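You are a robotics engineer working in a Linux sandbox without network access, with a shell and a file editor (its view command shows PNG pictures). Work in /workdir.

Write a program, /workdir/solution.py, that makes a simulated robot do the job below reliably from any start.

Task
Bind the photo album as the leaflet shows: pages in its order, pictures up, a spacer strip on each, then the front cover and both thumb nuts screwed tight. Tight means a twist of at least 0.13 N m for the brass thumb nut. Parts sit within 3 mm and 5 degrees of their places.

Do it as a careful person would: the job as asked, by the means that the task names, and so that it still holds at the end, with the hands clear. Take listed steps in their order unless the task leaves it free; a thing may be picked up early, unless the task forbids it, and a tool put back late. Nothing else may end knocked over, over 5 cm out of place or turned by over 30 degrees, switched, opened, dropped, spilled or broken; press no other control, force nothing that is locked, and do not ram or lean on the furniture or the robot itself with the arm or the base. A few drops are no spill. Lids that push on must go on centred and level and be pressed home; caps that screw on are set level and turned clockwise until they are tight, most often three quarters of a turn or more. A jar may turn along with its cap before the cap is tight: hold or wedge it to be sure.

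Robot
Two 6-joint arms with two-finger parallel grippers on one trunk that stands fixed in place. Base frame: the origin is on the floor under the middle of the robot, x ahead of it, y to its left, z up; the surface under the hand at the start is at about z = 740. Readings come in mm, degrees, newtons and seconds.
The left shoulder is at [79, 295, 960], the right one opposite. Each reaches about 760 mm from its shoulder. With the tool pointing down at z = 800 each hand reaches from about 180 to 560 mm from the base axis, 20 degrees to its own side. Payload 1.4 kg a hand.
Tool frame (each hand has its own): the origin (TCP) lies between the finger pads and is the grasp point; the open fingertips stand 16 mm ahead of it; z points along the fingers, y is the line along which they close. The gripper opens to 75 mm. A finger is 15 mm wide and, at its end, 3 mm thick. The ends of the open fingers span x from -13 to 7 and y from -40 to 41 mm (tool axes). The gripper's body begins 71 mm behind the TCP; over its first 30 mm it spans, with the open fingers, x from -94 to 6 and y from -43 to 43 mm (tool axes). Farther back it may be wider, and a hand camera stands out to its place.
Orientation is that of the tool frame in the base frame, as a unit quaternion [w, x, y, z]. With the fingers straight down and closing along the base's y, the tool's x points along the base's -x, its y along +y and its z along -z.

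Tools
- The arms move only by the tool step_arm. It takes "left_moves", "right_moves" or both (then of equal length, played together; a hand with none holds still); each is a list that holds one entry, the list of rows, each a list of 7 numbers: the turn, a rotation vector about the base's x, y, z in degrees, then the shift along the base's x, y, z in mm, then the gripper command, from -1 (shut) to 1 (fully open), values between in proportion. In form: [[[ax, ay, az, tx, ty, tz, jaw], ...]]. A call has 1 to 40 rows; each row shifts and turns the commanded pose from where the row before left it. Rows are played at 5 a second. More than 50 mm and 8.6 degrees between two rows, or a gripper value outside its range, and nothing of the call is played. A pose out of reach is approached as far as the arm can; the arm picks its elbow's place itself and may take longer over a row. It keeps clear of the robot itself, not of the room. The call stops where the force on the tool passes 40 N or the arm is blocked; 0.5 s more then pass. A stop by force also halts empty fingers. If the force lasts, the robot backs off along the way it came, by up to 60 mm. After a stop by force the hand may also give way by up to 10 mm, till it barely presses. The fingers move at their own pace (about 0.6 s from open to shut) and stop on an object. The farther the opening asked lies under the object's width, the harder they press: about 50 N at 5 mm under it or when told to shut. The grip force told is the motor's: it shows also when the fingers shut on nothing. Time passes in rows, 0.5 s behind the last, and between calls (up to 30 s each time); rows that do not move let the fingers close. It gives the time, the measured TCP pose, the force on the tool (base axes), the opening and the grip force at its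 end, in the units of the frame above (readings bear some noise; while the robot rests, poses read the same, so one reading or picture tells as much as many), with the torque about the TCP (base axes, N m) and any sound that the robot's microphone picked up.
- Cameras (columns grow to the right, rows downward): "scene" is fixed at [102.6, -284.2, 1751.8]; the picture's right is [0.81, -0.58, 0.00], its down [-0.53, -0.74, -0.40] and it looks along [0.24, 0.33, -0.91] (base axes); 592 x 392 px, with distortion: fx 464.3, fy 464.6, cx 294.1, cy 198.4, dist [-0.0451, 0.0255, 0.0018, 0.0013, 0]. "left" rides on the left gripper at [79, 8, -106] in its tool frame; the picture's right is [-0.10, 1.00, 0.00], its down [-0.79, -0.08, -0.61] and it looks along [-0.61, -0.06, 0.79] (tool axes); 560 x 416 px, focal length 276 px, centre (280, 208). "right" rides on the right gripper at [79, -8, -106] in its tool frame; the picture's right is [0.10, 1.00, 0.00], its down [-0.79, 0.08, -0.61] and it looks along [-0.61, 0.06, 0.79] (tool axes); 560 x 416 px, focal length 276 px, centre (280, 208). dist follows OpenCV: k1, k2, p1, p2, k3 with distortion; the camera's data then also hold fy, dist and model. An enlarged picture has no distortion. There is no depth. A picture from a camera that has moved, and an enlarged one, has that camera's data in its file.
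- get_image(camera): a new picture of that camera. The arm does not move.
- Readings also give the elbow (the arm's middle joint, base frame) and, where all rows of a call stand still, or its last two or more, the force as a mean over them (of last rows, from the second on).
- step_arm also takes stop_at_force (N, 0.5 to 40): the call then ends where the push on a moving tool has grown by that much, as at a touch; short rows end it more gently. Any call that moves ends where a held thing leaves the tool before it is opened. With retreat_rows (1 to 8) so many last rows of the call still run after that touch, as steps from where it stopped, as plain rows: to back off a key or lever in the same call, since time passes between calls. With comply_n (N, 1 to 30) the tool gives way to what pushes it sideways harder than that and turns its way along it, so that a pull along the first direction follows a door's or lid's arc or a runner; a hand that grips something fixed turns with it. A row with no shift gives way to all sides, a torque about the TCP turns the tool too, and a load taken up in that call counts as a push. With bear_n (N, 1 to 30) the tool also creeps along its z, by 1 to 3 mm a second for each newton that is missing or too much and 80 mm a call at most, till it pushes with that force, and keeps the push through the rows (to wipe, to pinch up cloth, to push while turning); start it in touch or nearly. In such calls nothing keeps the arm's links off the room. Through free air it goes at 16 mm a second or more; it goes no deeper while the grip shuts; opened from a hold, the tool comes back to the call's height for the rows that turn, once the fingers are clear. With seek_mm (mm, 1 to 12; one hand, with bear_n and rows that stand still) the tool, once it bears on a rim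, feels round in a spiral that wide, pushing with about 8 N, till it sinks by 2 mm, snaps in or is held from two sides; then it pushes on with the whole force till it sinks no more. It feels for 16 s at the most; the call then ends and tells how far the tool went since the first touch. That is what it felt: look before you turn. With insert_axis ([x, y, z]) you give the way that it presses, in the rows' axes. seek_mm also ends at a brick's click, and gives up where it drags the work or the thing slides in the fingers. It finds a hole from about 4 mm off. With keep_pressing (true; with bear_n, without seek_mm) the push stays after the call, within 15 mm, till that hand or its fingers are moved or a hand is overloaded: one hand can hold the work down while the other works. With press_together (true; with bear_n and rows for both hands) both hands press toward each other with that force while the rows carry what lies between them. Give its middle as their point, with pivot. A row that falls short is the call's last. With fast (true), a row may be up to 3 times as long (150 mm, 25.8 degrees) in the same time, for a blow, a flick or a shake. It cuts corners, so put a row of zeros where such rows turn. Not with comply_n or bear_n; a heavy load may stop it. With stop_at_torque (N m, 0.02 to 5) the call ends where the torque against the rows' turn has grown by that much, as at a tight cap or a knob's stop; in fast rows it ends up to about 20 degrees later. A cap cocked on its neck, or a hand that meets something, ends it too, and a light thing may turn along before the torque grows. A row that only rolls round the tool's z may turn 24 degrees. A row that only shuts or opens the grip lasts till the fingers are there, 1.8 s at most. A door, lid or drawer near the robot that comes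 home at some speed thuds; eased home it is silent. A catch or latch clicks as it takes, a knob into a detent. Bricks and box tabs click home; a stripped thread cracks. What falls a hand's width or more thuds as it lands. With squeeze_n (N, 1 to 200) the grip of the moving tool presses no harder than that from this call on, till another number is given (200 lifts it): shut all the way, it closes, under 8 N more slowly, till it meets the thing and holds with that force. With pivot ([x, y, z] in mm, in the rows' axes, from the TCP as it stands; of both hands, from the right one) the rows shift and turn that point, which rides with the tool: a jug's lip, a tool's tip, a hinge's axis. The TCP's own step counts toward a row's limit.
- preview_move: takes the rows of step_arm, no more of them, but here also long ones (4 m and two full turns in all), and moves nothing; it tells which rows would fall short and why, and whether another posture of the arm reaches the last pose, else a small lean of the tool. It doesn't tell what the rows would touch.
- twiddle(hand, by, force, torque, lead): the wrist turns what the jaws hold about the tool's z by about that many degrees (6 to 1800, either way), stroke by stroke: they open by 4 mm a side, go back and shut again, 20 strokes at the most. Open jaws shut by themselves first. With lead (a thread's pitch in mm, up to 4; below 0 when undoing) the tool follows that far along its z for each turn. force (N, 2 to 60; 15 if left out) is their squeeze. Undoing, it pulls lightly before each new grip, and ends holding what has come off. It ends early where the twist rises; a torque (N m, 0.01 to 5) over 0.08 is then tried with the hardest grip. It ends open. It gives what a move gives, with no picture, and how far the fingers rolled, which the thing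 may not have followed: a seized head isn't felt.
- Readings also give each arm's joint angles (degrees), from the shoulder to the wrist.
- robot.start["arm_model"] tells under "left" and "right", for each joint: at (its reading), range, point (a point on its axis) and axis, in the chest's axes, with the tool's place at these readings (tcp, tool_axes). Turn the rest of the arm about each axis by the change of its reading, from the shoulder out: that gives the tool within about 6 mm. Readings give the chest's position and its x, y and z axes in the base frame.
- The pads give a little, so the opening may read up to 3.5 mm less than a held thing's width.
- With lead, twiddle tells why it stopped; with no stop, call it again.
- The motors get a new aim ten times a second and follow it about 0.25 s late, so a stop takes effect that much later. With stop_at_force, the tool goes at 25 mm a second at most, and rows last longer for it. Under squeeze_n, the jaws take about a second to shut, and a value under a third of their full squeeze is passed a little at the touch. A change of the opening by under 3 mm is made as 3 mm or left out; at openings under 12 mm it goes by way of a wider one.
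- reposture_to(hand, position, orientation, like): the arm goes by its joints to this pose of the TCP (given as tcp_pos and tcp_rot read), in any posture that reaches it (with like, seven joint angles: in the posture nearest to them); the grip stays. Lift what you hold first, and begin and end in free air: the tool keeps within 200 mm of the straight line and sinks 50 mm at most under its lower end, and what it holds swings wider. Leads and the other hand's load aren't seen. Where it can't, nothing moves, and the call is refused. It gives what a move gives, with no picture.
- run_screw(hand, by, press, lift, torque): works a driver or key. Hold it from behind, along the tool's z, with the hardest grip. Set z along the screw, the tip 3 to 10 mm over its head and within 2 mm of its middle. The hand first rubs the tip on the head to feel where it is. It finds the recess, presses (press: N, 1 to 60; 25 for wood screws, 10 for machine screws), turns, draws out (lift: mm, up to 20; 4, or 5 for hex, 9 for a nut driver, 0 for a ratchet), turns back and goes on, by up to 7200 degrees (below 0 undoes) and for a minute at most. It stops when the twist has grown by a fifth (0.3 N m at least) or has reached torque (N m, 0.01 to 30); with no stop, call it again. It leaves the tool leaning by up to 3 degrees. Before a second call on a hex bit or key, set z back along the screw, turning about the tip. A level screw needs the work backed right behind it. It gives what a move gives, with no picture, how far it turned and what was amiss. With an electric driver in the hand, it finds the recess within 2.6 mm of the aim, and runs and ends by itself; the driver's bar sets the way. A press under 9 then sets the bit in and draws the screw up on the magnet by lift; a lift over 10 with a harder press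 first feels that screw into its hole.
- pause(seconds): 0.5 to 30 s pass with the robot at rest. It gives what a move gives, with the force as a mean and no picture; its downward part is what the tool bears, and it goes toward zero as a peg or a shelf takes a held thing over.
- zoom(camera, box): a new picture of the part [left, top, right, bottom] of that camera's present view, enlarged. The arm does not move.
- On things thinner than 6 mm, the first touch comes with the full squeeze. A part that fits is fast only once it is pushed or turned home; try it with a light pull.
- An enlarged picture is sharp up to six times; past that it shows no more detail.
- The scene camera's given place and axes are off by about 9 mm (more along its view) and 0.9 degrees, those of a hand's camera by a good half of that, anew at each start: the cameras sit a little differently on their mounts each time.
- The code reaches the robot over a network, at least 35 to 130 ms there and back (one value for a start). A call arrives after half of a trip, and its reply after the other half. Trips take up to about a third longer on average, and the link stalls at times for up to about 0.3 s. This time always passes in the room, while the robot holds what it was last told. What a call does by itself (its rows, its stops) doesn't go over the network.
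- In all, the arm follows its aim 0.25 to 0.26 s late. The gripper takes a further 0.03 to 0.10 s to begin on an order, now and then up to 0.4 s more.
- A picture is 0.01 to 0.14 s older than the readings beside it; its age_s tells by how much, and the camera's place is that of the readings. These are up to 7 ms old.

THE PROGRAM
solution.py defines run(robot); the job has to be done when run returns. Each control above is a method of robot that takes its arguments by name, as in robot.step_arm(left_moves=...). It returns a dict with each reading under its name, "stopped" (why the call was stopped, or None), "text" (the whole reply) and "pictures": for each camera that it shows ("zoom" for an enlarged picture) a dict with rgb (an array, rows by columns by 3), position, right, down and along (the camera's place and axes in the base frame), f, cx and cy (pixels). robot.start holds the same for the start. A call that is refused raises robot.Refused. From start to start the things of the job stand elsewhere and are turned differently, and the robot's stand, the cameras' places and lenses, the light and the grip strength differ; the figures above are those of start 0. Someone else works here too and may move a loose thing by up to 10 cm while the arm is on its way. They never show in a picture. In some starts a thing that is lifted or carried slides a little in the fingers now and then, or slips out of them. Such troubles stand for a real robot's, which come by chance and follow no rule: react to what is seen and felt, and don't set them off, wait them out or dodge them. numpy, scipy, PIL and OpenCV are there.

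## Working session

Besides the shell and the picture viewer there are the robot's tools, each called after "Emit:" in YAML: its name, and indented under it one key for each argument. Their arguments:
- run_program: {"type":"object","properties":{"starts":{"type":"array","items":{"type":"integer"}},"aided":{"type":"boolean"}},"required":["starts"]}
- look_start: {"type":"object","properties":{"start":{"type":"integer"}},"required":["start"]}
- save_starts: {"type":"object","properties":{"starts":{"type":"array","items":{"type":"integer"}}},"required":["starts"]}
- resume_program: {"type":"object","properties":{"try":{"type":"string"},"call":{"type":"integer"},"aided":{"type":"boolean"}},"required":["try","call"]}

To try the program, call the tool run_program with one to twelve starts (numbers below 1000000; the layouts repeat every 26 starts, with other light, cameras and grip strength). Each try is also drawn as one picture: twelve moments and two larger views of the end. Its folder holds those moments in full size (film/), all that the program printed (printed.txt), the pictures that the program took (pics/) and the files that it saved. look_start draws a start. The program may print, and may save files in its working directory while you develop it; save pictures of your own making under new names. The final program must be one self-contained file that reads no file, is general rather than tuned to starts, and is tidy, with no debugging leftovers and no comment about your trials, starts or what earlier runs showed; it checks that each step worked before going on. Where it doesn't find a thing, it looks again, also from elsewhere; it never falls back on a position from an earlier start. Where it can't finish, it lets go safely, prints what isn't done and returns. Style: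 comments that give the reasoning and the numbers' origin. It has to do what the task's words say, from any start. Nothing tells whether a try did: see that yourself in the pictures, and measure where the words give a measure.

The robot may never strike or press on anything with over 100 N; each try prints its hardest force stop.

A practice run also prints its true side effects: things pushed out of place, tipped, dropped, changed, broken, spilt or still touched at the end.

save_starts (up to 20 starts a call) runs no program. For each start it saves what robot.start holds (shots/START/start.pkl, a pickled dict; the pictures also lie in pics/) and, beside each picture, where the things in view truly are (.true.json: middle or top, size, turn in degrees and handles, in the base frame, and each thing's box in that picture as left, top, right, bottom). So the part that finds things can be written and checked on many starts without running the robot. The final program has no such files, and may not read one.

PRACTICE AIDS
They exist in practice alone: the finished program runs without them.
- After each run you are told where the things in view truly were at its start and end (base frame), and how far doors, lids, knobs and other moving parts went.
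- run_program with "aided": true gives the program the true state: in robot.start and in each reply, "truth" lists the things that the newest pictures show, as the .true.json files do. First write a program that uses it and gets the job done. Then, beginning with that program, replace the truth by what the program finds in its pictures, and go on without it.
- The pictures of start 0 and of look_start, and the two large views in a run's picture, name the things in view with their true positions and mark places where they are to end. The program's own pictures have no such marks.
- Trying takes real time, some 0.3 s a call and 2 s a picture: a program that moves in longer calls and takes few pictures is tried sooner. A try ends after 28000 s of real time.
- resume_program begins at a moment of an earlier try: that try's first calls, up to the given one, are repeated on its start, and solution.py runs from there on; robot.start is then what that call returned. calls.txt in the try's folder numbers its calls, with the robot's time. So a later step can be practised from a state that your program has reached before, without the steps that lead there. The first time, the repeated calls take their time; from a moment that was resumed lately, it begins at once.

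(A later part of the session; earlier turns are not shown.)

```bash
cd /workdir; cat src/a_geom.py src/b_kit.py src/c_vision.py
```

```text
import itertools
from functools import partial

import cv2
import numpy as np
from numpy.linalg import inv
from scipy.optimize import differential_evolution, least_squares, linear_sum_assignment, linprog
from scipy.spatial.distance import cdist
from scipy.spatial.transform import Rotation


# ---------------------------------------------------------------- rigid motions
# Poses are 4 x 4 matrices in mm; angles are in degrees throughout.

def pose(p=(0, 0, 0), R=None):
    T = np.eye(4)
    T[:3, 3] = p
    if R is not None:
        T[:3, :3] = R[:3, :3]
    return T


def shift(x=0.0, y=0.0, z=0.0):
    return pose((x, y, z))


def turn(x=0.0, y=0.0, z=0.0):
    """The turn by this rotation vector."""
    return pose(R=cv2.Rodrigues(np.radians(np.array([x, y, z], float)))[0])


def from_axes(p, axes):
    """A pose from three told axes, which are rounded and so not quite square."""
    return pose(p, Rotation.from_matrix(np.array(axes, float).T).as_matrix())


def motion(d):
    """The pose with shift d[:3] and rotation vector d[3:]."""
    return pose(d[:3], turn(*d[3:]))


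def about(point, R):
    """The turn R about a point."""
    return pose(point - R[:3, :3] @ point, R)


def apply(T, X):
    return np.asarray(X, float) @ T[:3, :3].T + T[:3, 3]


def gap(A, B):
    """Shift and turn that lead from pose B to pose A (also for stacks of poses)."""
    R = A[..., :3, :3] @ np.swapaxes(B[..., :3, :3], -1, -2)
    return np.concatenate([A[..., :3, 3] - B[..., :3, 3],
                           Rotation.from_matrix(R).as_rotvec(degrees=True)], -1)


def norm(v):
    return np.linalg.norm(v, axis=-1)


def unit(v):
    v = np.asarray(v, float)
    return v / np.maximum(norm(v), 1e-9)[..., None]


def tilt_of(T):
    return np.degrees(np.arccos(np.clip(T[2, 2], -1, 1)))


def heading_of(T):
    return np.degrees(np.arctan2(T[1, 0], T[0, 0]))


def corners(x, y, z):
    return np.array(list(itertools.product(x, y, z)), float)


DOWN = turn(y=180)      # the tool with its fingers straight down


# ---------------------------------------------------------------- the kit
# Sizes of the kit in mm, measured in enlarged pictures. Everything is reckoned in the
# board's frame: origin on the floor under the middle of the jig, y from the racks toward
# the posts, z up. Where the board and the loose parts are is found anew in the pictures.

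TABLE_Z, MAT_Z, RAIL_Z, JIG_Z = 740.0, 747.0, 759.0, 782.0
POST_X, POST_RADIUS, POST_HEIGHT, HOLE_RADIUS = 33.2, 2.9, 37.0, 3.76
NUT_RADIUS, NUT_HEIGHT = 10.85, 11.0
SLOTS = list(itertools.product((45, -105), (-195, -265, -335)))     # x, y of the racks
RAILS = ((20, 105, 275), (-115, 190, 275))                          # x, from y, to y

COLOURS = dict(wood=(215, 175, 120), mat=(135, 135, 135), blue=(75, 98, 145),
               brown=(115, 78, 53), white=(220, 216, 200), brass=(200, 160, 50),
               navy=(40, 55, 90), pink=(200, 125, 140), yellow=(190, 165, 42),
               green=(90, 150, 68), orange=(195, 103, 37), purple=(115, 78, 152))
GLARE = (255, 250, 200)             # brass that mirrors the lamp
PAGE_COLOURS = ("green", "orange", "pink", "purple", "yellow")

# Logarithms of R, G, B -> brightness and two hue values, which shade leaves nearly alone.
MIX = np.array([[0.3, 2, 1], [0.5, -2, 1], [0.2, 0, -2]], np.float32)


def tone(rgb):
    return np.log(np.asarray(rgb, np.float32) + 12) @ MIX


class Body:
    """A rigid thing of boxes and upright cylinders; holes go through its first box."""

    def __init__(self, name, T, colour="wood", thickness=0.0, width=None):
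        self.name, self.T, self.colour, self.thickness = name, T, colour, thickness
        self.width = width or thickness         # between the fingers
        self.boxes, self.rods, self.holes, self.rings = [], [], [], []

    def box(self, x, y, z, colour=None):
        span = np.sort(np.array([x, y, z], float), axis=1).T
        self.boxes.append((span, tone(COLOURS[colour or self.colour])))
        return self

    def punch(self):
        self.holes = [np.array([-POST_X, 0]), np.array([POST_X, 0])]
        self.rings = [(x, z, HOLE_RADIUS) for x in (-POST_X, POST_X) for z in (0, self.thickness)]
        return self

    def distance(self, X):
        """How far points are from the boxes round its pieces (< 0: inside)."""
        spans = np.array(self.spans())
        beyond = abs(apply(inv(self.T), X)[..., None, :] - spans.mean(1)) - np.ptp(spans, axis=1) / 2
        return (norm(np.maximum(beyond, 0)) + np.minimum(beyond.max(-1), 0)).min(-1)

    def spans(self):
        """Boxes round all its pieces."""
        return [span for span, _ in self.boxes] + [
            np.array([[x - r, -r, 0], [x + r, r, top]]) for x, top, r in self.rods]


def make_board():
    board = Body("board", np.eye(4)).box((-190, 130), (-385, 295), (TABLE_Z, 746))
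    board.box((-185, 125), (-380, 290), (746, MAT_Z), "mat")
    board.box((-61, 61), (-83, 83), (MAT_Z, JIG_Z))
    for i, j in itertools.product((-1, 1), repeat=2):       # the jig's corner brackets
        board.box((53.5 * i, 60.4 * i), (59.4 * j, 75.5 * j), (JIG_Z, 785))
        board.box((37.4 * i, 60.4 * i), (75.5 * j, 82.4 * j), (JIG_Z, 785))
    for (x, y0, y1), i in itertools.product(RAILS, (-1, 1)):
        board.box((x + 31 * i, x + 39 * i), (y0, y1), (MAT_Z, RAIL_Z))
    for x, y in SLOTS:
        board.box((x - 45, x + 45), (y - 14, y + 14), (MAT_Z, 751))
        for j in (-1, 1):
            board.box((x - 20, x + 20), (y + 1.5 * j, y + 9.5 * j), (751, 769))
    return board


# Sheets and strips have their origin on the underside, midway between the holes.

def make_sheet(colour, T):
    if colour == "navy":
        return Body("front cover", T, colour, 3).box((-53, 53), (-139, 11), (0, 3)).punch()
    page = Body(colour + " page", T, colour, 1.6).box((-53, 53), (-139, 11), (0, 1.6))
    return page.box((-45, 45), (-127, -18), (1.6, 4.6), "white").punch()


def make_spacer(T):
    return Body("spacer strip", T, "brown", 3, 20).box((-53, 53), (-10, 10), (0, 3)).punch()


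def make_nut(T):
    nut = Body("thumb nut", T, "brass", NUT_HEIGHT, 2 * NUT_RADIUS)
    nut.rods = [(0, NUT_HEIGHT, NUT_RADIUS)]
    nut.rings = [(0, 0, NUT_RADIUS), (0, NUT_HEIGHT, NUT_RADIUS), (0, NUT_HEIGHT, 3.2)]
    return nut


def make_album():
    """The back cover in the jig; its origin is on its top, midway between the posts."""
    album = Body("back cover", shift(0, 64, JIG_Z + 3), "blue").box((-53, 53), (-139, 11), (-3, 0))
    album.rods = [(x, POST_HEIGHT - 1, POST_RADIUS) for x in (-POST_X, POST_X)]
    album.rings = [(x, POST_HEIGHT, 2.1) for x in (-POST_X, POST_X)]    # the chamfered tips
    return album


def leaflet_pose(x, y, heading):
    """The leaflet leans back by 30 degrees on its stand; its origin is its lower edge's middle."""
    return shift(x, y, 749) @ turn(z=heading) @ turn(y=30)


def make_leaflet(T):
    return Body("leaflet", T, "white").box((0, 3), (-210, 210), (0, 297))       # an A3 sheet


def hand_shape(opening):
    """Convex pieces of the hand in the tool's frame: the two fingers, the rail, the wrist."""
    pieces = [corners((-94, 6), (-43, 43), (-65, -82)), corners((-73, -15), (-29, 29), (-82, -195)),
              corners((-84, 2), (-opening / 2 - 5, opening / 2 + 5), (-58, -65))]
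    sections = ((16, -6, 3), (-2, -21, 7), (-30, -41, 13), (-50, -70, 29), (-66, -86, 30))
    for side, (near, far) in itertools.product((-1, 1), zip(sections, sections[1:])):
        pieces.append(np.vstack([corners((back, 5), side * (opening / 2 + np.array([0, thick])), [z])
                                 for z, back, thick in (near, far)]))
    return pieces


# ---------------------------------------------------------------- fitting things to pictures
# The outlines of the modelled things are drawn into a picture, the nearest true edges are
# looked up across them, and cameras or things are moved till both agree.

class View:
    """The place of a camera, shared by all pictures taken from there."""

    def __init__(self, T):
        self.T = T


class Picture:
    def __init__(self, data, view):
        self.rgb, self.view, self.f = data["rgb"], view, data["f"]
        self.centre = np.array([data["cx"], data["cy"]]) - 0.5
        self.size = np.array(self.rgb.shape[1::-1])
        self.hidden = np.zeros(self.rgb.shape[:2], np.uint8)
        self.slopes = {}

    def project(self, X):
        x = apply(inv(self.view.T), X)
        return self.f * x[..., :2] / np.maximum(x[..., 2:], 1e-3) + self.centre

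    def rays(self, u):
        x = (np.asarray(u, float) - self.centre) / self.f
        return unit(np.concatenate([x, np.ones_like(x[..., :1])], -1) @ self.view.T[:3, :3].T)

    def on_level(self, u, z):
        """Where the rays through these pixels meet the height z."""
        d, eye = self.rays(u), self.view.T[:3, 3]
        return eye + d * (z - eye[2]) / d[..., 2:]

    def hide(self, pieces, margin):
        """Blank out convex pieces of the robot, grown by the margin in mm."""
        for X in pieces:
            depth = apply(inv(self.view.T), X)[:, 2]
            if depth.min() > 5:
                hull = cv2.convexHull(np.clip(self.project(X), -2e4, 2e4).astype(np.int32))
                cv2.fillConvexPoly(self.hidden, hull, 1)
                width = min(400, int(2 * margin * self.f / depth.mean()) + 3)
                cv2.polylines(self.hidden, [hull], True, 1, width)

    def shows(self, u):
        inside = ((u > 3) & (u < self.size - 4)).all(-1)
        at = np.where(inside[..., None], u, 0).astype(int)
        return inside & (self.hidden[at[..., 1], at[..., 0]] == 0)

    def edge_strength(self, u, normal, change, blur):
        """How much the pixels u (points x tries) look like edges with this change of tone."""
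        if blur not in self.slopes:
            rgb = self.rgb.astype(np.float32)
            soft = cv2.GaussianBlur(rgb, (0, 0), blur)
            # Scaled so that a step reads as its relative height, whatever the blur.
            scale = 0.31 * np.hypot(blur, 1) / (cv2.GaussianBlur(rgb, (0, 0), 3 * blur + 3) + 12)
            self.slopes[blur] = [(cv2.Sobel(soft, -1, a, 1 - a) * scale).astype(np.float32) @ MIX
                                 for a in (1, 0)]
        gx, gy = (cv2.remap(g, u.astype(np.float32), None, cv2.INTER_LINEAR) for g in self.slopes[blur])
        g = gx * normal[:, None, :1] + gy * normal[:, None, 1:]
        # Which side is brighter depends on the light; which way the hue changes does not.
        bright, hue = abs(g[..., 0]), (g[..., 1:] * unit(change[:, None, 1:])).sum(-1)
        return np.where(changes_hue(change)[:, None], np.maximum(0, 0.6 * hue + 0.8 * bright), bright)


def changes_hue(change):
    return norm(change[:, 1:]) > 0.3


def cast(bodies, eye, rays):
    """Distance and tone of what each ray meets first."""
    nearest = np.full(len(rays), 1e5)
    tones = np.tile(tone(COLOURS["wood"]), (len(rays), 1))
    for body in bodies:
        o, d = apply(inv(body.T), eye), rays @ body.T[:3, :3] + 1e-12
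        for k, (span, colour) in enumerate(body.boxes):
            a, b = ((span - o)[:, :, None] / d.T)
            enter, leave = np.minimum(a, b).max(0), np.maximum(a, b).min(0)
            hit = (enter < leave) & (enter > 0) & (enter < nearest)
            for hole in body.holes if k == 0 and hit.any() else ():
                hit &= np.maximum(*(norm(o[:2] + t[:, None] * d[:, :2] - hole)
                                    for t in (enter, leave))) > HOLE_RADIUS
            nearest[hit], tones[hit] = enter[hit], colour
        for x, top, r in body.rods:
            across, flat = o[:2] - (x, 0), (d[:, :2] ** 2).sum(1)
            middle = -(d[:, :2] @ across) / flat
            half = np.sqrt(np.maximum(middle ** 2 - (across @ across - r * r) / flat, 0))
            a, b = -o[2] / d[:, 2], (top - o[2]) / d[:, 2]
            enter = np.maximum(middle - half, np.minimum(a, b))
            hit = (enter < np.minimum(middle + half, np.maximum(a, b))) & (enter > 0) & (enter < nearest)
            nearest[hit], tones[hit] = enter[hit], tone(COLOURS["brass"])
    return nearest, tones


def outline(body, eye, f):
    """Points and tangents, about 7 pixels apart, on the edges that face the eye."""
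    o, points, tangents = apply(inv(body.T), eye), [], []

    def line(p, q, pixels=7):
        n = int(norm(q - p) * f / norm(o - np.clip(o, p, q)) / pixels) + 1
        points.append(p + (q - p) * ((np.arange(n) + 0.5) / n)[:, None])
        tangents.append(np.broadcast_to((q - p) / norm(q - p), (n, 3)))

    for span, _ in body.boxes:
        facing = np.array([o < span[0], o > span[1]])
        for k, i, j in itertools.product(range(3), (0, 1), (0, 1)):
            a, b = (k + 1) % 3, (k + 2) % 3
            if (facing[i, a] or facing[j, b]) and span[1, k] - span[0, k] > 5:
                ends = span.copy()
                ends[:, a], ends[:, b] = span[i, a], span[j, b]
                line(*ends)
    for x, top, r in body.rods:
        v = unit(o[:2] - (x, 0))
        for side in (-r, r):
            foot = np.array([x - side * v[1], side * v[0], 0])
            line(foot, foot + (0, 0, top), 4)
    for x, z, r in body.rings:
        a = np.linspace(0, 2 * np.pi, int(1.5 * r * f / norm(o - (x, 0, z))) + 6, endpoint=False)
        points.append(np.c_[x + r * np.cos(a), r * np.sin(a), np.full_like(a, z)])
        tangents.append(np.c_[-np.sin(a), np.cos(a), 0 * a])
    return apply(body.T, np.vstack(points)), np.vstack(tangents) @ body.T[:3, :3].T


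class Edges:
    """The points of some bodies' outlines that a picture should show."""

    def __init__(self, picture, bodies, scene):
        eye = picture.view.T[:3, 3]
        lines = [outline(body, eye, picture.f) for body in bodies]
        owner = np.repeat(np.arange(len(bodies)), [len(X) for X, _ in lines])
        X, tangent = (np.vstack(part) for part in zip(*lines))
        shown = picture.shows(picture.project(X))
        X, tangent, owner = X[shown], tangent[shown], owner[shown]
        u = picture.project(X)
        normal = unit(picture.project(X + 0.1 * tangent) - u)[:, ::-1] * (-1, 1)
        depth, tones = cast(bodies + [body for body in scene if body not in bodies], eye,
                            picture.rays(np.vstack([u, u + 0.7 * normal, u - 0.7 * normal])))
        _, ahead, behind = np.split(tones, 3)
        seen = depth[:len(u)] > norm(X - eye) - 0.4
        self.picture, self.X, self.u, self.owner = picture, X[seen], u[seen], owner[seen]
        self.normal, self.change = normal[seen].astype(np.float32), (ahead - behind)[seen]
        self.telling = changes_hue(self.change)

    def flow(self, freedom, bodies):
        """Pixels that each point moves by for one spread of each of the freedom's six ways."""
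        moved = np.array([body in freedom.things for body in bodies], float)[self.owner]
        sign = moved - (self.picture.view in freedom.things)
        step = 1e-3 * sign[:, None, None] * freedom.speeds(self.X)
        return (self.picture.project(self.X[:, None] + step) - self.u[:, None]) / 1e-3

    def candidates(self, reach):
        """Offsets along the normals at which the picture has edges, and their weights."""
        s = np.arange(-reach - 1.0, reach + 2)
        g = self.picture.edge_strength(self.u[:, None] + s[:, None] * self.normal[:, None],
                                       self.normal, self.change, 1.2)
        a, b, c = g[:, :-2], g[:, 1:-1], g[:, 2:]
        weight = np.where((b >= a) & (b > c) & (b > 0.1), np.minimum(b / 0.6, 1), 0)
        return (s[1:-1] + 0.5 * (a - c) / np.minimum(a - 2 * b + c, -1e-6),
                weight * np.where(self.telling, 1, 0.4)[:, None])


class Freedom:
    """Things that may be off together: by about `spread` along and about a frame's axes."""

    def __init__(self, things, spread, frame=None):
        self.things = things if isinstance(things, list) else [things]
        self.spread = np.array(spread, float)
        self.frame = self.things[0].T if frame is None else frame
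        self.used = np.zeros(6)

    def speeds(self, X):
        axes = self.frame[:3, :3].T
        swing = np.radians(np.cross(axes, (X - self.frame[:3, 3])[:, None]))
        return np.concatenate([np.broadcast_to(axes, swing.shape), swing], 1) * self.spread[:, None]

    def move(self, x):
        step = self.frame @ motion(self.spread * x) @ inv(self.frame)
        self.used, self.frame = self.used + x, step @ self.frame
        for thing in self.things:
            thing.T = step @ thing.T


def search(edges, freedom, bodies):
    """Try thousands of places within the freedom, from a blurred picture to the sharp one."""
    rng = np.random.default_rng(0)
    some = rng.permutation(np.flatnonzero(edges.telling))[:250]
    flow = edges.flow(freedom, bodies)[some]
    power, ways = np.linalg.eigh(np.einsum("nia,nja->ij", flow, flow) / len(some))
    pixels = np.sqrt(np.maximum(power, 1e-9))
    tries = np.vstack([np.zeros(6), rng.normal(size=(3000, 6))])
    for blur in (5, 3, 3, 2, 1.2):
        if blur <= max(norm(pixels), 2):
            u = edges.u[some, None] + tries @ flow
            strength = edges.picture.edge_strength(u, edges.normal[some], edges.change[some], blur)
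            score = np.minimum(strength, 0.6).mean(0) - 0.002 * (tries ** 2).sum(1)
            best = tries[np.argsort(-score)[:25]]
            scatter = (rng.normal(size=(1250, 6)) * np.minimum(0.6, 0.7 * blur / pixels)) @ ways.T
            tries = np.vstack([best, np.repeat(best, 50, 0) + scatter])
    freedom.move(tries[0])


def fit(pictures, bodies, freedoms, scene, coarse=True):
    """Move what is free till the bodies' outlines lie on the pictures' edges.

    With `coarse`, the first freedom is searched in the first picture beforehand. Returns
    for each body the share of its visible outline that found an edge (0 if it is unseen).
    """
    if coarse:
        edges = Edges(pictures[0], [b for b in bodies if b in freedoms[0].things] or bodies, scene)
        if edges.telling.sum() > 10:
            search(edges, freedoms[0], [b for b in bodies if b in freedoms[0].things] or bodies)
    for widths in ((4, 3, 2, 1.5), (1.5, 1, 0.8, 0.8)):
        sets = [e for e in (Edges(picture, bodies, scene) for picture in pictures) if len(e.u)]
        if not sets:
            return np.zeros(len(bodies))
        A = np.vstack([np.hstack([np.einsum("nia,na->ni", e.flow(freedom, bodies), e.normal)
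                                  for freedom in freedoms]) for e in sets])
        offsets, weights = (np.vstack(part) for part in
                            zip(*(e.candidates(int(2 * widths[0] + 1)) for e in sets)))
        used = np.concatenate([freedom.used for freedom in freedoms])
        x, rows = np.zeros(len(used)), np.arange(len(A))
        for width in np.repeat(widths, 3):
            pull = weights / (1 + ((offsets - (A @ x)[:, None]) / width) ** 2) ** 2
            choice = pull.argmax(1)
            # Neighbouring points err alike, so each counts as if it were good to 1.5 pixels.
            weight, offset = pull[rows, choice] / 1.5 ** 2, offsets[rows, choice]
            x = np.linalg.solve((A.T * weight) @ A + np.eye(len(x)), (A.T * weight) @ offset - used)
        for freedom, part in zip(freedoms, x.reshape(-1, 6)):
            freedom.move(part)
    owner, telling = (np.concatenate([getattr(e, key) for e in sets]) for key in ("owner", "telling"))
    found = telling & (weight > 0) & (abs(offset - A @ x) < 1.3)
    return np.bincount(owner, found, len(bodies)) / (np.bincount(owner, telling, len(bodies)) + 4)
```

```bash
cd /workdir; cat src/d_arm.py src/e_find.py
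```

```text
# ---------------------------------------------------------------- the arms
# The readings are off by up to two centimetres, mostly through a constant error in each
# joint. Every picture of the board tells where a hand truly is, and the arm's model is
# fitted to all of those. Postures in this program are true joint angles.

JOINTS = [0, 1, 3, 4, 5, 6]         # the third of the seven told joints is fixed
FRICTION = np.array([0.18, 0.6, 0.45, 0.3, 0.33, 0.35])     # degrees a moving joint trails by
LINK_WEIGHTS = np.array([14.4, 9.6, 4.6, 3.9, 6.9])         # N, upper arm to hand, estimated
FLEX = np.array([0, 0.1, 0.1, 0.7, 0.7, 0.7])               # degrees of sag for each N m

# What the model may be off by: its base, the joints' zeros, their flex, the camera's mount.
MODEL_SPREAD = np.array([[15, 15, 15, 0.3, 0.3, 1.5], [1.5, 1.5, 1.5, 3, 3, 3],
                         [0, 0.1, 0.1, 0.4, 0.4, 0.5], [4, 4, 4, 0.5, 0.5, 0.5]])
FINGERTIPS = np.array([[5.9, -39, 14.4], [5.9, 39, 14.4]])  # as the hand's camera sees them, open


class Arm:
    def __init__(self, start, side):
        model = start["arm_model"][side]
        chest = from_axes(start["chest position"], start["chest axes"])
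        self.side = side
        self.zero, self.limits = np.array(model["at"])[JOINTS], np.array(model["range"])[JOINTS].T
        self.points = apply(chest, np.array(model["point"])[JOINTS])
        self.axes = unit(np.array(model["axis"])[JOINTS] @ chest[:3, :3].T)
        self.tool_at_zero = chest @ from_axes(model["tcp"], model["tool_axes"])
        self.twists = np.zeros((6, 4, 4))
        self.twists[:, :3, :3] = np.cross(np.eye(3), self.axes[:, None])
        self.twists[:, :3, 3] = np.cross(self.points, self.axes)
        self.lens = start["pictures"][side]
        self.errors, self.fixes, self.tip_pixels = np.zeros((4, 6)), [], None
        self.light = 0.0                # sum of its camera's pictures with open fingers
        self.stand = np.eye(4)          # the robot's base in the board's frame
        self.read(start)
        self.told_mount = inv(self.reading) @ told_place(self.lens)
        self.update()
        self.command, self.jaw = self.reading, 75.0     # as last commanded
        self.aim = self.posture         # the posture that this command is meant to give
        self.heading = np.zeros(6)      # the way each joint went last
        self.droop = np.zeros(6)        # reading less command, friction apart
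        self.load = None                # the part in its fingers
        self.load_in_hand = None        # that part's pose from the tool, as the model has the tool
        self.load_in_lens = None        # and from the hand's camera
        self.taken_at = None            # the tool's pose when it gripped that part

    def read(self, reply):
        w, x, y, z = reply[self.side + "_tcp_rot"]
        self.reading = pose(reply[self.side + "_tcp_pos"], Rotation.from_quat([x, y, z, w]).as_matrix())
        self.angles = np.array(reply[self.side + "_joint angles"])[JOINTS]
        self.opening = reply[self.side + "_opening"]
        self.force = np.array(reply[self.side + "_force"])
        self.torque = np.array(reply[self.side + "_torque"])

    def update(self):
        self.base = self.stand @ pose(self.points[0]) @ motion(self.errors[0]) @ pose(-self.points[0])
        self.mount = self.told_mount @ motion(self.errors[3])

    def links(self, q):
        """How each link has moved from the told posture, in the robot's frame."""
        a = np.radians(q - self.zero)[..., None, None]
        M = np.eye(4) + np.sin(a) * self.twists + (1 - np.cos(a)) * (self.twists @ self.twists)
        for j in range(1, 6):
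            M[..., j, :, :] = M[..., j - 1, :, :] @ M[..., j, :, :]
        return M

    def joints(self, M):
        R = M[..., :3, :3]
        return (R @ self.points[..., None])[..., 0] + M[..., :3, 3], (R @ self.axes[..., None])[..., 0]

    def slack(self, q):
        """True less read joint angles."""
        M = self.links(q)
        points, axes = self.joints(M)
        palm = (M[..., 5:, :, :] @ self.tool_at_zero @ [-40, 0, -90, 1])[..., :3]
        middles = np.concatenate([(points[..., 1:5, :] + points[..., 2:, :]) / 2, palm], -2)
        levers = np.cross(middles[..., None, :, :] - points[..., None, :], [0, 0, -1e-3])
        carried = np.triu(np.ones((6, 5)), -1) * LINK_WEIGHTS
        torque = np.einsum("...jla,...ja,jl->...j", levers, axes, carried)
        return self.errors[1] + (FLEX + self.errors[2]) * torque

    @property
    def posture(self):
        return self.angles + self.slack(self.angles)

    def tool(self, q=None):
        """The true pose of the tool in the board's frame."""
        return self.base @ self.links(self.posture if q is None else q)[..., 5, :, :] @ self.tool_at_zero

    def order(self, q, heading):
        """The pose to command so that joints which go this way come to the posture q."""
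        angles = q - self.slack(q - self.errors[1]) + FRICTION * heading - self.droop
        return self.links(angles)[..., 5, :, :] @ self.tool_at_zero

    def solve(self, T, seed=None):
        """Postures for tool poses, and the degrees left to the joints' ends (< 0: no reach)."""
        goal = inv(self.base) @ T
        if seed is None:                # elbow up, turned toward the goal
            d = goal[..., :3, 3] - self.points[0]
            seed = np.zeros(T.shape[:-2] + (6,)) + (0, 35, 75, 45, 90, 0)
            seed[..., 0] = np.degrees(np.arctan2(d[..., 1], d[..., 0])) * self.axes[0, 2]
        q = np.zeros(T.shape[:-2] + (6,)) + seed
        # The elbow is straight at 14 degrees and the wrist locks up at its ends: stay off both.
        low, high = self.limits + self.errors[1] + [[0, 0, 20, 0, 4, 0], [0, 0, 0, 0, -4, 0]]
        for _ in range(30):
            M = self.links(q)
            points, axes = self.joints(M)
            tool = M[..., 5, :, :] @ self.tool_at_zero
            miss = gap(goal, tool) * (1, 1, 1, 3, 3, 3)
            if norm(miss).max() < 0.01:
                break
            J = np.concatenate([np.radians(np.cross(axes, tool[..., None, :3, 3] - points)), 3 * axes], -1)
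            step = np.linalg.solve(J @ np.swapaxes(J, -1, -2) + 0.003 * np.eye(6), J @ miss[..., None])[..., 0]
            q = np.clip(q + step / np.maximum(1, abs(step).max(-1, keepdims=True) / 20), low, high)
        return q, np.where(norm(miss) < 0.3, np.minimum(q - low, high - q).min(-1), -1.0)

    def learn(self, camera):
        """Fit the model anew, with one more true place of the hand's camera."""
        self.fixes = [fix for fix in self.fixes if abs(fix[0] - self.angles).max() > 2][-60:]
        self.fixes.append((self.angles, camera))
        angles, places = (np.array(part) for part in zip(*self.fixes))

        def misfit(x):
            self.errors = x.reshape(4, 6) * MODEL_SPREAD
            self.update()
            miss = gap(places, self.tool(angles + self.slack(angles)) @ self.mount)
            miss = (miss / (1, 1, 1, 0.2, 0.2, 0.2)).ravel()    # the gears' play, mm and degrees
            if self.tip_pixels is not None:
                tips = Picture(self.lens, View(self.mount)).project(FINGERTIPS)
                miss = np.r_[miss, (tips - self.tip_pixels).ravel() / 0.7]
            return np.r_[x, miss / (1 + (miss / 3) ** 2) ** 0.25]   # wild ones count for less

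        misfit(least_squares(misfit, (self.errors / np.maximum(MODEL_SPREAD, 1e-9)).ravel(),
                             method="lm", ftol=1e-4).x)
        self.aim = self.posture

    def balls(self, q, opening=None):
        """Middles and radii of balls that fill the arm and its load at the postures q."""
        M = self.base @ self.links(q)
        points, axes = self.joints(M)
        tool = M[..., 5, :, :] @ self.tool_at_zero
        hand = hand_balls(self.opening if opening is None else opening)
        if self.load is not None:
            load = body_balls(self.load)
            hand = np.vstack([hand, np.c_[apply(self.load_in_hand, load[:, :3]), load[:, 3]]])
        wrist = (tool @ [-44, 0, -167, 1])[..., :3]
        shoulder, elbow, cuff = (points[..., j, :] for j in (1, 2, 3))
        limb = [(wrist, 38), (wrist + 22 * axes[..., 4, :], 36), ((wrist + cuff) / 2, 42), (cuff, 48)]
        for t in (0.2, 0.4, 0.6, 0.8, 1):
            limb += [(cuff + t * (elbow - cuff), 55), (shoulder + t * (elbow - shoulder), 50)]
        middles = np.stack([middle for middle, _ in limb], -2)
        fingers = hand[:, :3] @ np.swapaxes(tool[..., :3, :3], -1, -2) + tool[..., None, :3, 3]
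        return np.concatenate([middles, fingers], -2), np.r_[[r for _, r in limb], hand[:, 3]]


def told_place(data):
    return from_axes(data["position"], [data["right"], data["down"], data["along"]])


def hand_balls(opening):
    """Rows of x, y, z and radius: wrist, camera with its stalk, rail and fingers."""
    rows = [(-44, 0, z, 31) for z in (-100, -120, -140)]
    rows += [(85, 0, -113, 24), (55, 0, -113, 16), (30, 0, -113, 16), (2, 0, -105, 22), (-80, 0, -95, 22)]
    rows += [(x, y, -73, 16) for x in (-83, -57, -31, -5) for y in (-33, -11, 11, 33)]
    for side in (-1, 1):
        rows += [(x, side * (opening / 2 + y), z, r) for x, y, z, r in (
            (2, 1.5, 13, 3.5), (-4, 1.5, 13, 3.5), (0, 2, 5, 5), (-10, 2, 4, 5), (-1, 3, -7, 7),
            (-17, 3, -8, 7), (-4, 4, -23, 10), (-26, 4, -23, 10), (-7, 9, -40, 13), (-27, 9, -40, 13),
            (-47, 9, -42, 13), (-9, 18, -56, 15), (-32, 18, -56, 15), (-54, 18, -56, 15), (-74, 18, -58, 15))]
    return np.array(rows, float)


def body_balls(body):
    """Balls of the body's thickness, at most 20 mm apart, over its first piece."""
    low, high = body.spans()[0]
    r = (high[2] - low[2]) / 2
    X = corners(*(np.linspace(low[k] + r, high[k] - r, int((high[k] - low[k]) / 20) + 2) for k in (0, 1)),
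                [low[2] + r])
    return np.c_[X, np.full(len(X), r)]


# ---------------------------------------------------------------- finding things without a guess

def find_fingertips(arm):
    """Pixels of the open fingertips: over several views only the fingers stay dark."""
    tips = []
    for u, v in Picture(arm.lens, View(arm.told_mount)).project(FINGERTIPS).astype(int):
        patch = cv2.resize(arm.light[v - 35:v + 45, u - 45:u + 45], None, fx=4, fy=4,
                           interpolation=cv2.INTER_CUBIC)
        dark = patch < 0.55 * np.percentile(patch, 2) + 0.45 * np.median(patch)
        finger = blobs(dark, 1)[0]
        end = finger[finger[:, 1] < finger[:, 1].min() + 14]
        tips.append((end.mean(0) - 1.5) / 4 + (u - 45, v - 35))
    return np.array(tips)


def blobs(mask, least):
    """The pixels (column, row) of a mask's connected patches, largest first."""
    _, labels, stats, _ = cv2.connectedComponentsWithStats(mask.astype(np.uint8))
    areas = stats[:, cv2.CC_STAT_AREA]
    return [np.argwhere(labels == k)[:, ::-1] for k in np.argsort(-areas) if k and areas[k] >= least]


def rectangle(X):
    """Middle, short side, long side and the long side's heading of the rectangle round X."""
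    middle, (a, b), angle = cv2.minAreaRect(X[:, :2].astype(np.float32))
    return np.array(middle), min(a, b), max(a, b), angle + 90 * (b > a)


def guess_boards(picture):
    """Poses that the board may have, going by blue patches of the back cover's size."""
    hue = tone(cv2.GaussianBlur(picture.rgb, (0, 0), 1))[..., 2]
    for limit in (-0.9, -0.5):
        for blob in blobs(hue < limit, 400):
            middle, short, long, heading = rectangle(picture.on_level(blob, JIG_Z + 3))
            if abs(short - 106) < 14 and abs(long - 150) < 16:
                yield from (shift(*middle) @ turn(z=heading + way) for way in (-90, 90))


def guess_places(picture, part, level, area, scene, cast_of_light):
    """Poses, best first, at which a part may be lying flat on this level within the area.

    The picture is redrawn from above at 2 mm a cell. Cells count for the part where they
    are more like it than like what is known to be there; the part's shape is slid over them.
    """
    low, high = area.min(0), area.max(0)
    cells = np.stack(np.meshgrid(np.arange(low[0], high[0], 2.0), np.arange(low[1], high[1], 2.0),
                                 level + part.thickness, indexing="ij"), -1)[:, :, 0]
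    u = picture.project(cells)
    shown = picture.shows(u)
    columns, rows = u[shown].round().astype(int).T
    seen = tone(cv2.GaussianBlur(picture.rgb, (0, 0), 0.8)[rows, columns]) - cast_of_light
    known = cast([b for b in scene if b is not part], picture.view.T[:3, 3], picture.rays(u[shown]))[1]
    looks = tone([COLOURS[part.colour]] + [GLARE] * (part.colour == "brass"))

    def unlike(a, b):       # shade may darken a thing a lot, but little brightens it
        d = a - b
        return np.hypot(norm(d[..., 1:]), np.where(d[..., 0] > 0, 1.5, 0.6) * d[..., 0])

    votes = np.zeros(shown.shape, np.float32)
    votes[shown] = np.clip(4 * (unlike(seen, known) - unlike(seen[:, None], looks).min(1)), 0, 1)
    span = part.spans()[0]
    middle, half = span.mean(0), np.ptp(span, axis=0)[:2] / 2
    n = int(norm(half) / 2) + 4
    around = 2.0 * np.moveaxis(np.mgrid[-n:n + 1, -n:n + 1], 0, -1)
    headings, scores = [0] if part.rods else range(0, 180, 5), []
    for heading in headings:
        beyond = norm(around) - half[0] if part.rods else (abs(around @ turn(z=heading)[:2, :2]) - half).max(-1)
        inside, rim = beyond < 0, (beyond > 2) & (beyond < 8)
        scores.append(cv2.filter2D(votes, -1, inside / inside.sum() - rim / rim.sum(), borderType=cv2.BORDER_CONSTANT))
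    score, which = np.max(scores, 0), np.argmax(scores, 0)
    for _ in range(10):
        at = np.unravel_index(score.argmax(), score.shape)
        if score[at] < 0.3:
            return
        yield shift(*cells[at][:2], level) @ turn(z=headings[which[at]]) @ shift(*-middle[:2])
        score[(abs((cells - cells[at])[..., :2] @ turn(z=headings[which[at]])[:2, :2]) < 1.6 * half).all(-1)] = 0


def settle(part, scene):
    """Let a part down onto what lies under it: the lowest plane that clears all of that."""
    low, high = part.spans()[0]
    middle = (low + high) / 2 * (1, 1, 0)
    sole = corners(np.linspace(low[0], high[0], 28), np.linspace(low[1], high[1], 7), [0]) - middle
    sole = sole[norm(sole) <= high[0]] if part.rods else sole
    flat = shift(*apply(part.T, middle)[:2]) @ turn(z=heading_of(part.T))
    far_above = apply(flat, (0, 0, 5e4))
    ground = np.maximum(TABLE_Z, 5e4 - cast(scene, far_above, unit(apply(flat, sole + (0, 0, MAT_Z)) - far_above))[0])
    a, b, z = linprog([0, 0, 1], -(sole + (0, 0, 1)), -ground, bounds=[(-1, 1), (-1, 1), (0, None)]).x
    part.T = flat @ shift(z=z) @ turn(*np.degrees(np.arctan([b, -a]))) @ pose(-middle)


def find_leaflet(pictures):
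    """The pose at which the leaflet's rim has white paper inside and wall or table outside."""
    def rim(margin):
        y, z = np.linspace(-210, 210, 40), np.linspace(0, 297, 30)
        return np.vstack([corners([0], y, (-margin, 297 + margin)), corners([0], (-210 - margin, 210 + margin), z)])

    # Wood and wall are yellowish, so the paper stands out best in the blue channel.
    blues = [cv2.GaussianBlur(np.log(p.rgb[..., 2] + np.float32(12)), (0, 0), 1) for p in pictures]
    rims = np.array([rim(margin) for margin in (-3, -6, 3, 9)])

    def misfit(place):
        X, contrast = apply(leaflet_pose(*place), rims), 0
        for picture, blue in zip(pictures, blues):
            u = picture.project(X).astype(np.float32)
            level = cv2.remap(blue, u, None, cv2.INTER_LINEAR)
            contrast += (np.clip(level[:2] - level[2:], -0.4, 0.4) * picture.shows(u).all(0)).sum()
        return -contrast

    behind_the_board = [(140, 300), (-250, 250), (-30, 30)]
    best = min((differential_evolution(misfit, behind_the_board, popsize=40, seed=seed, polish=False)
                for seed in range(3)), key=lambda result: result.fun)
    return leaflet_pose(*best.x)
```

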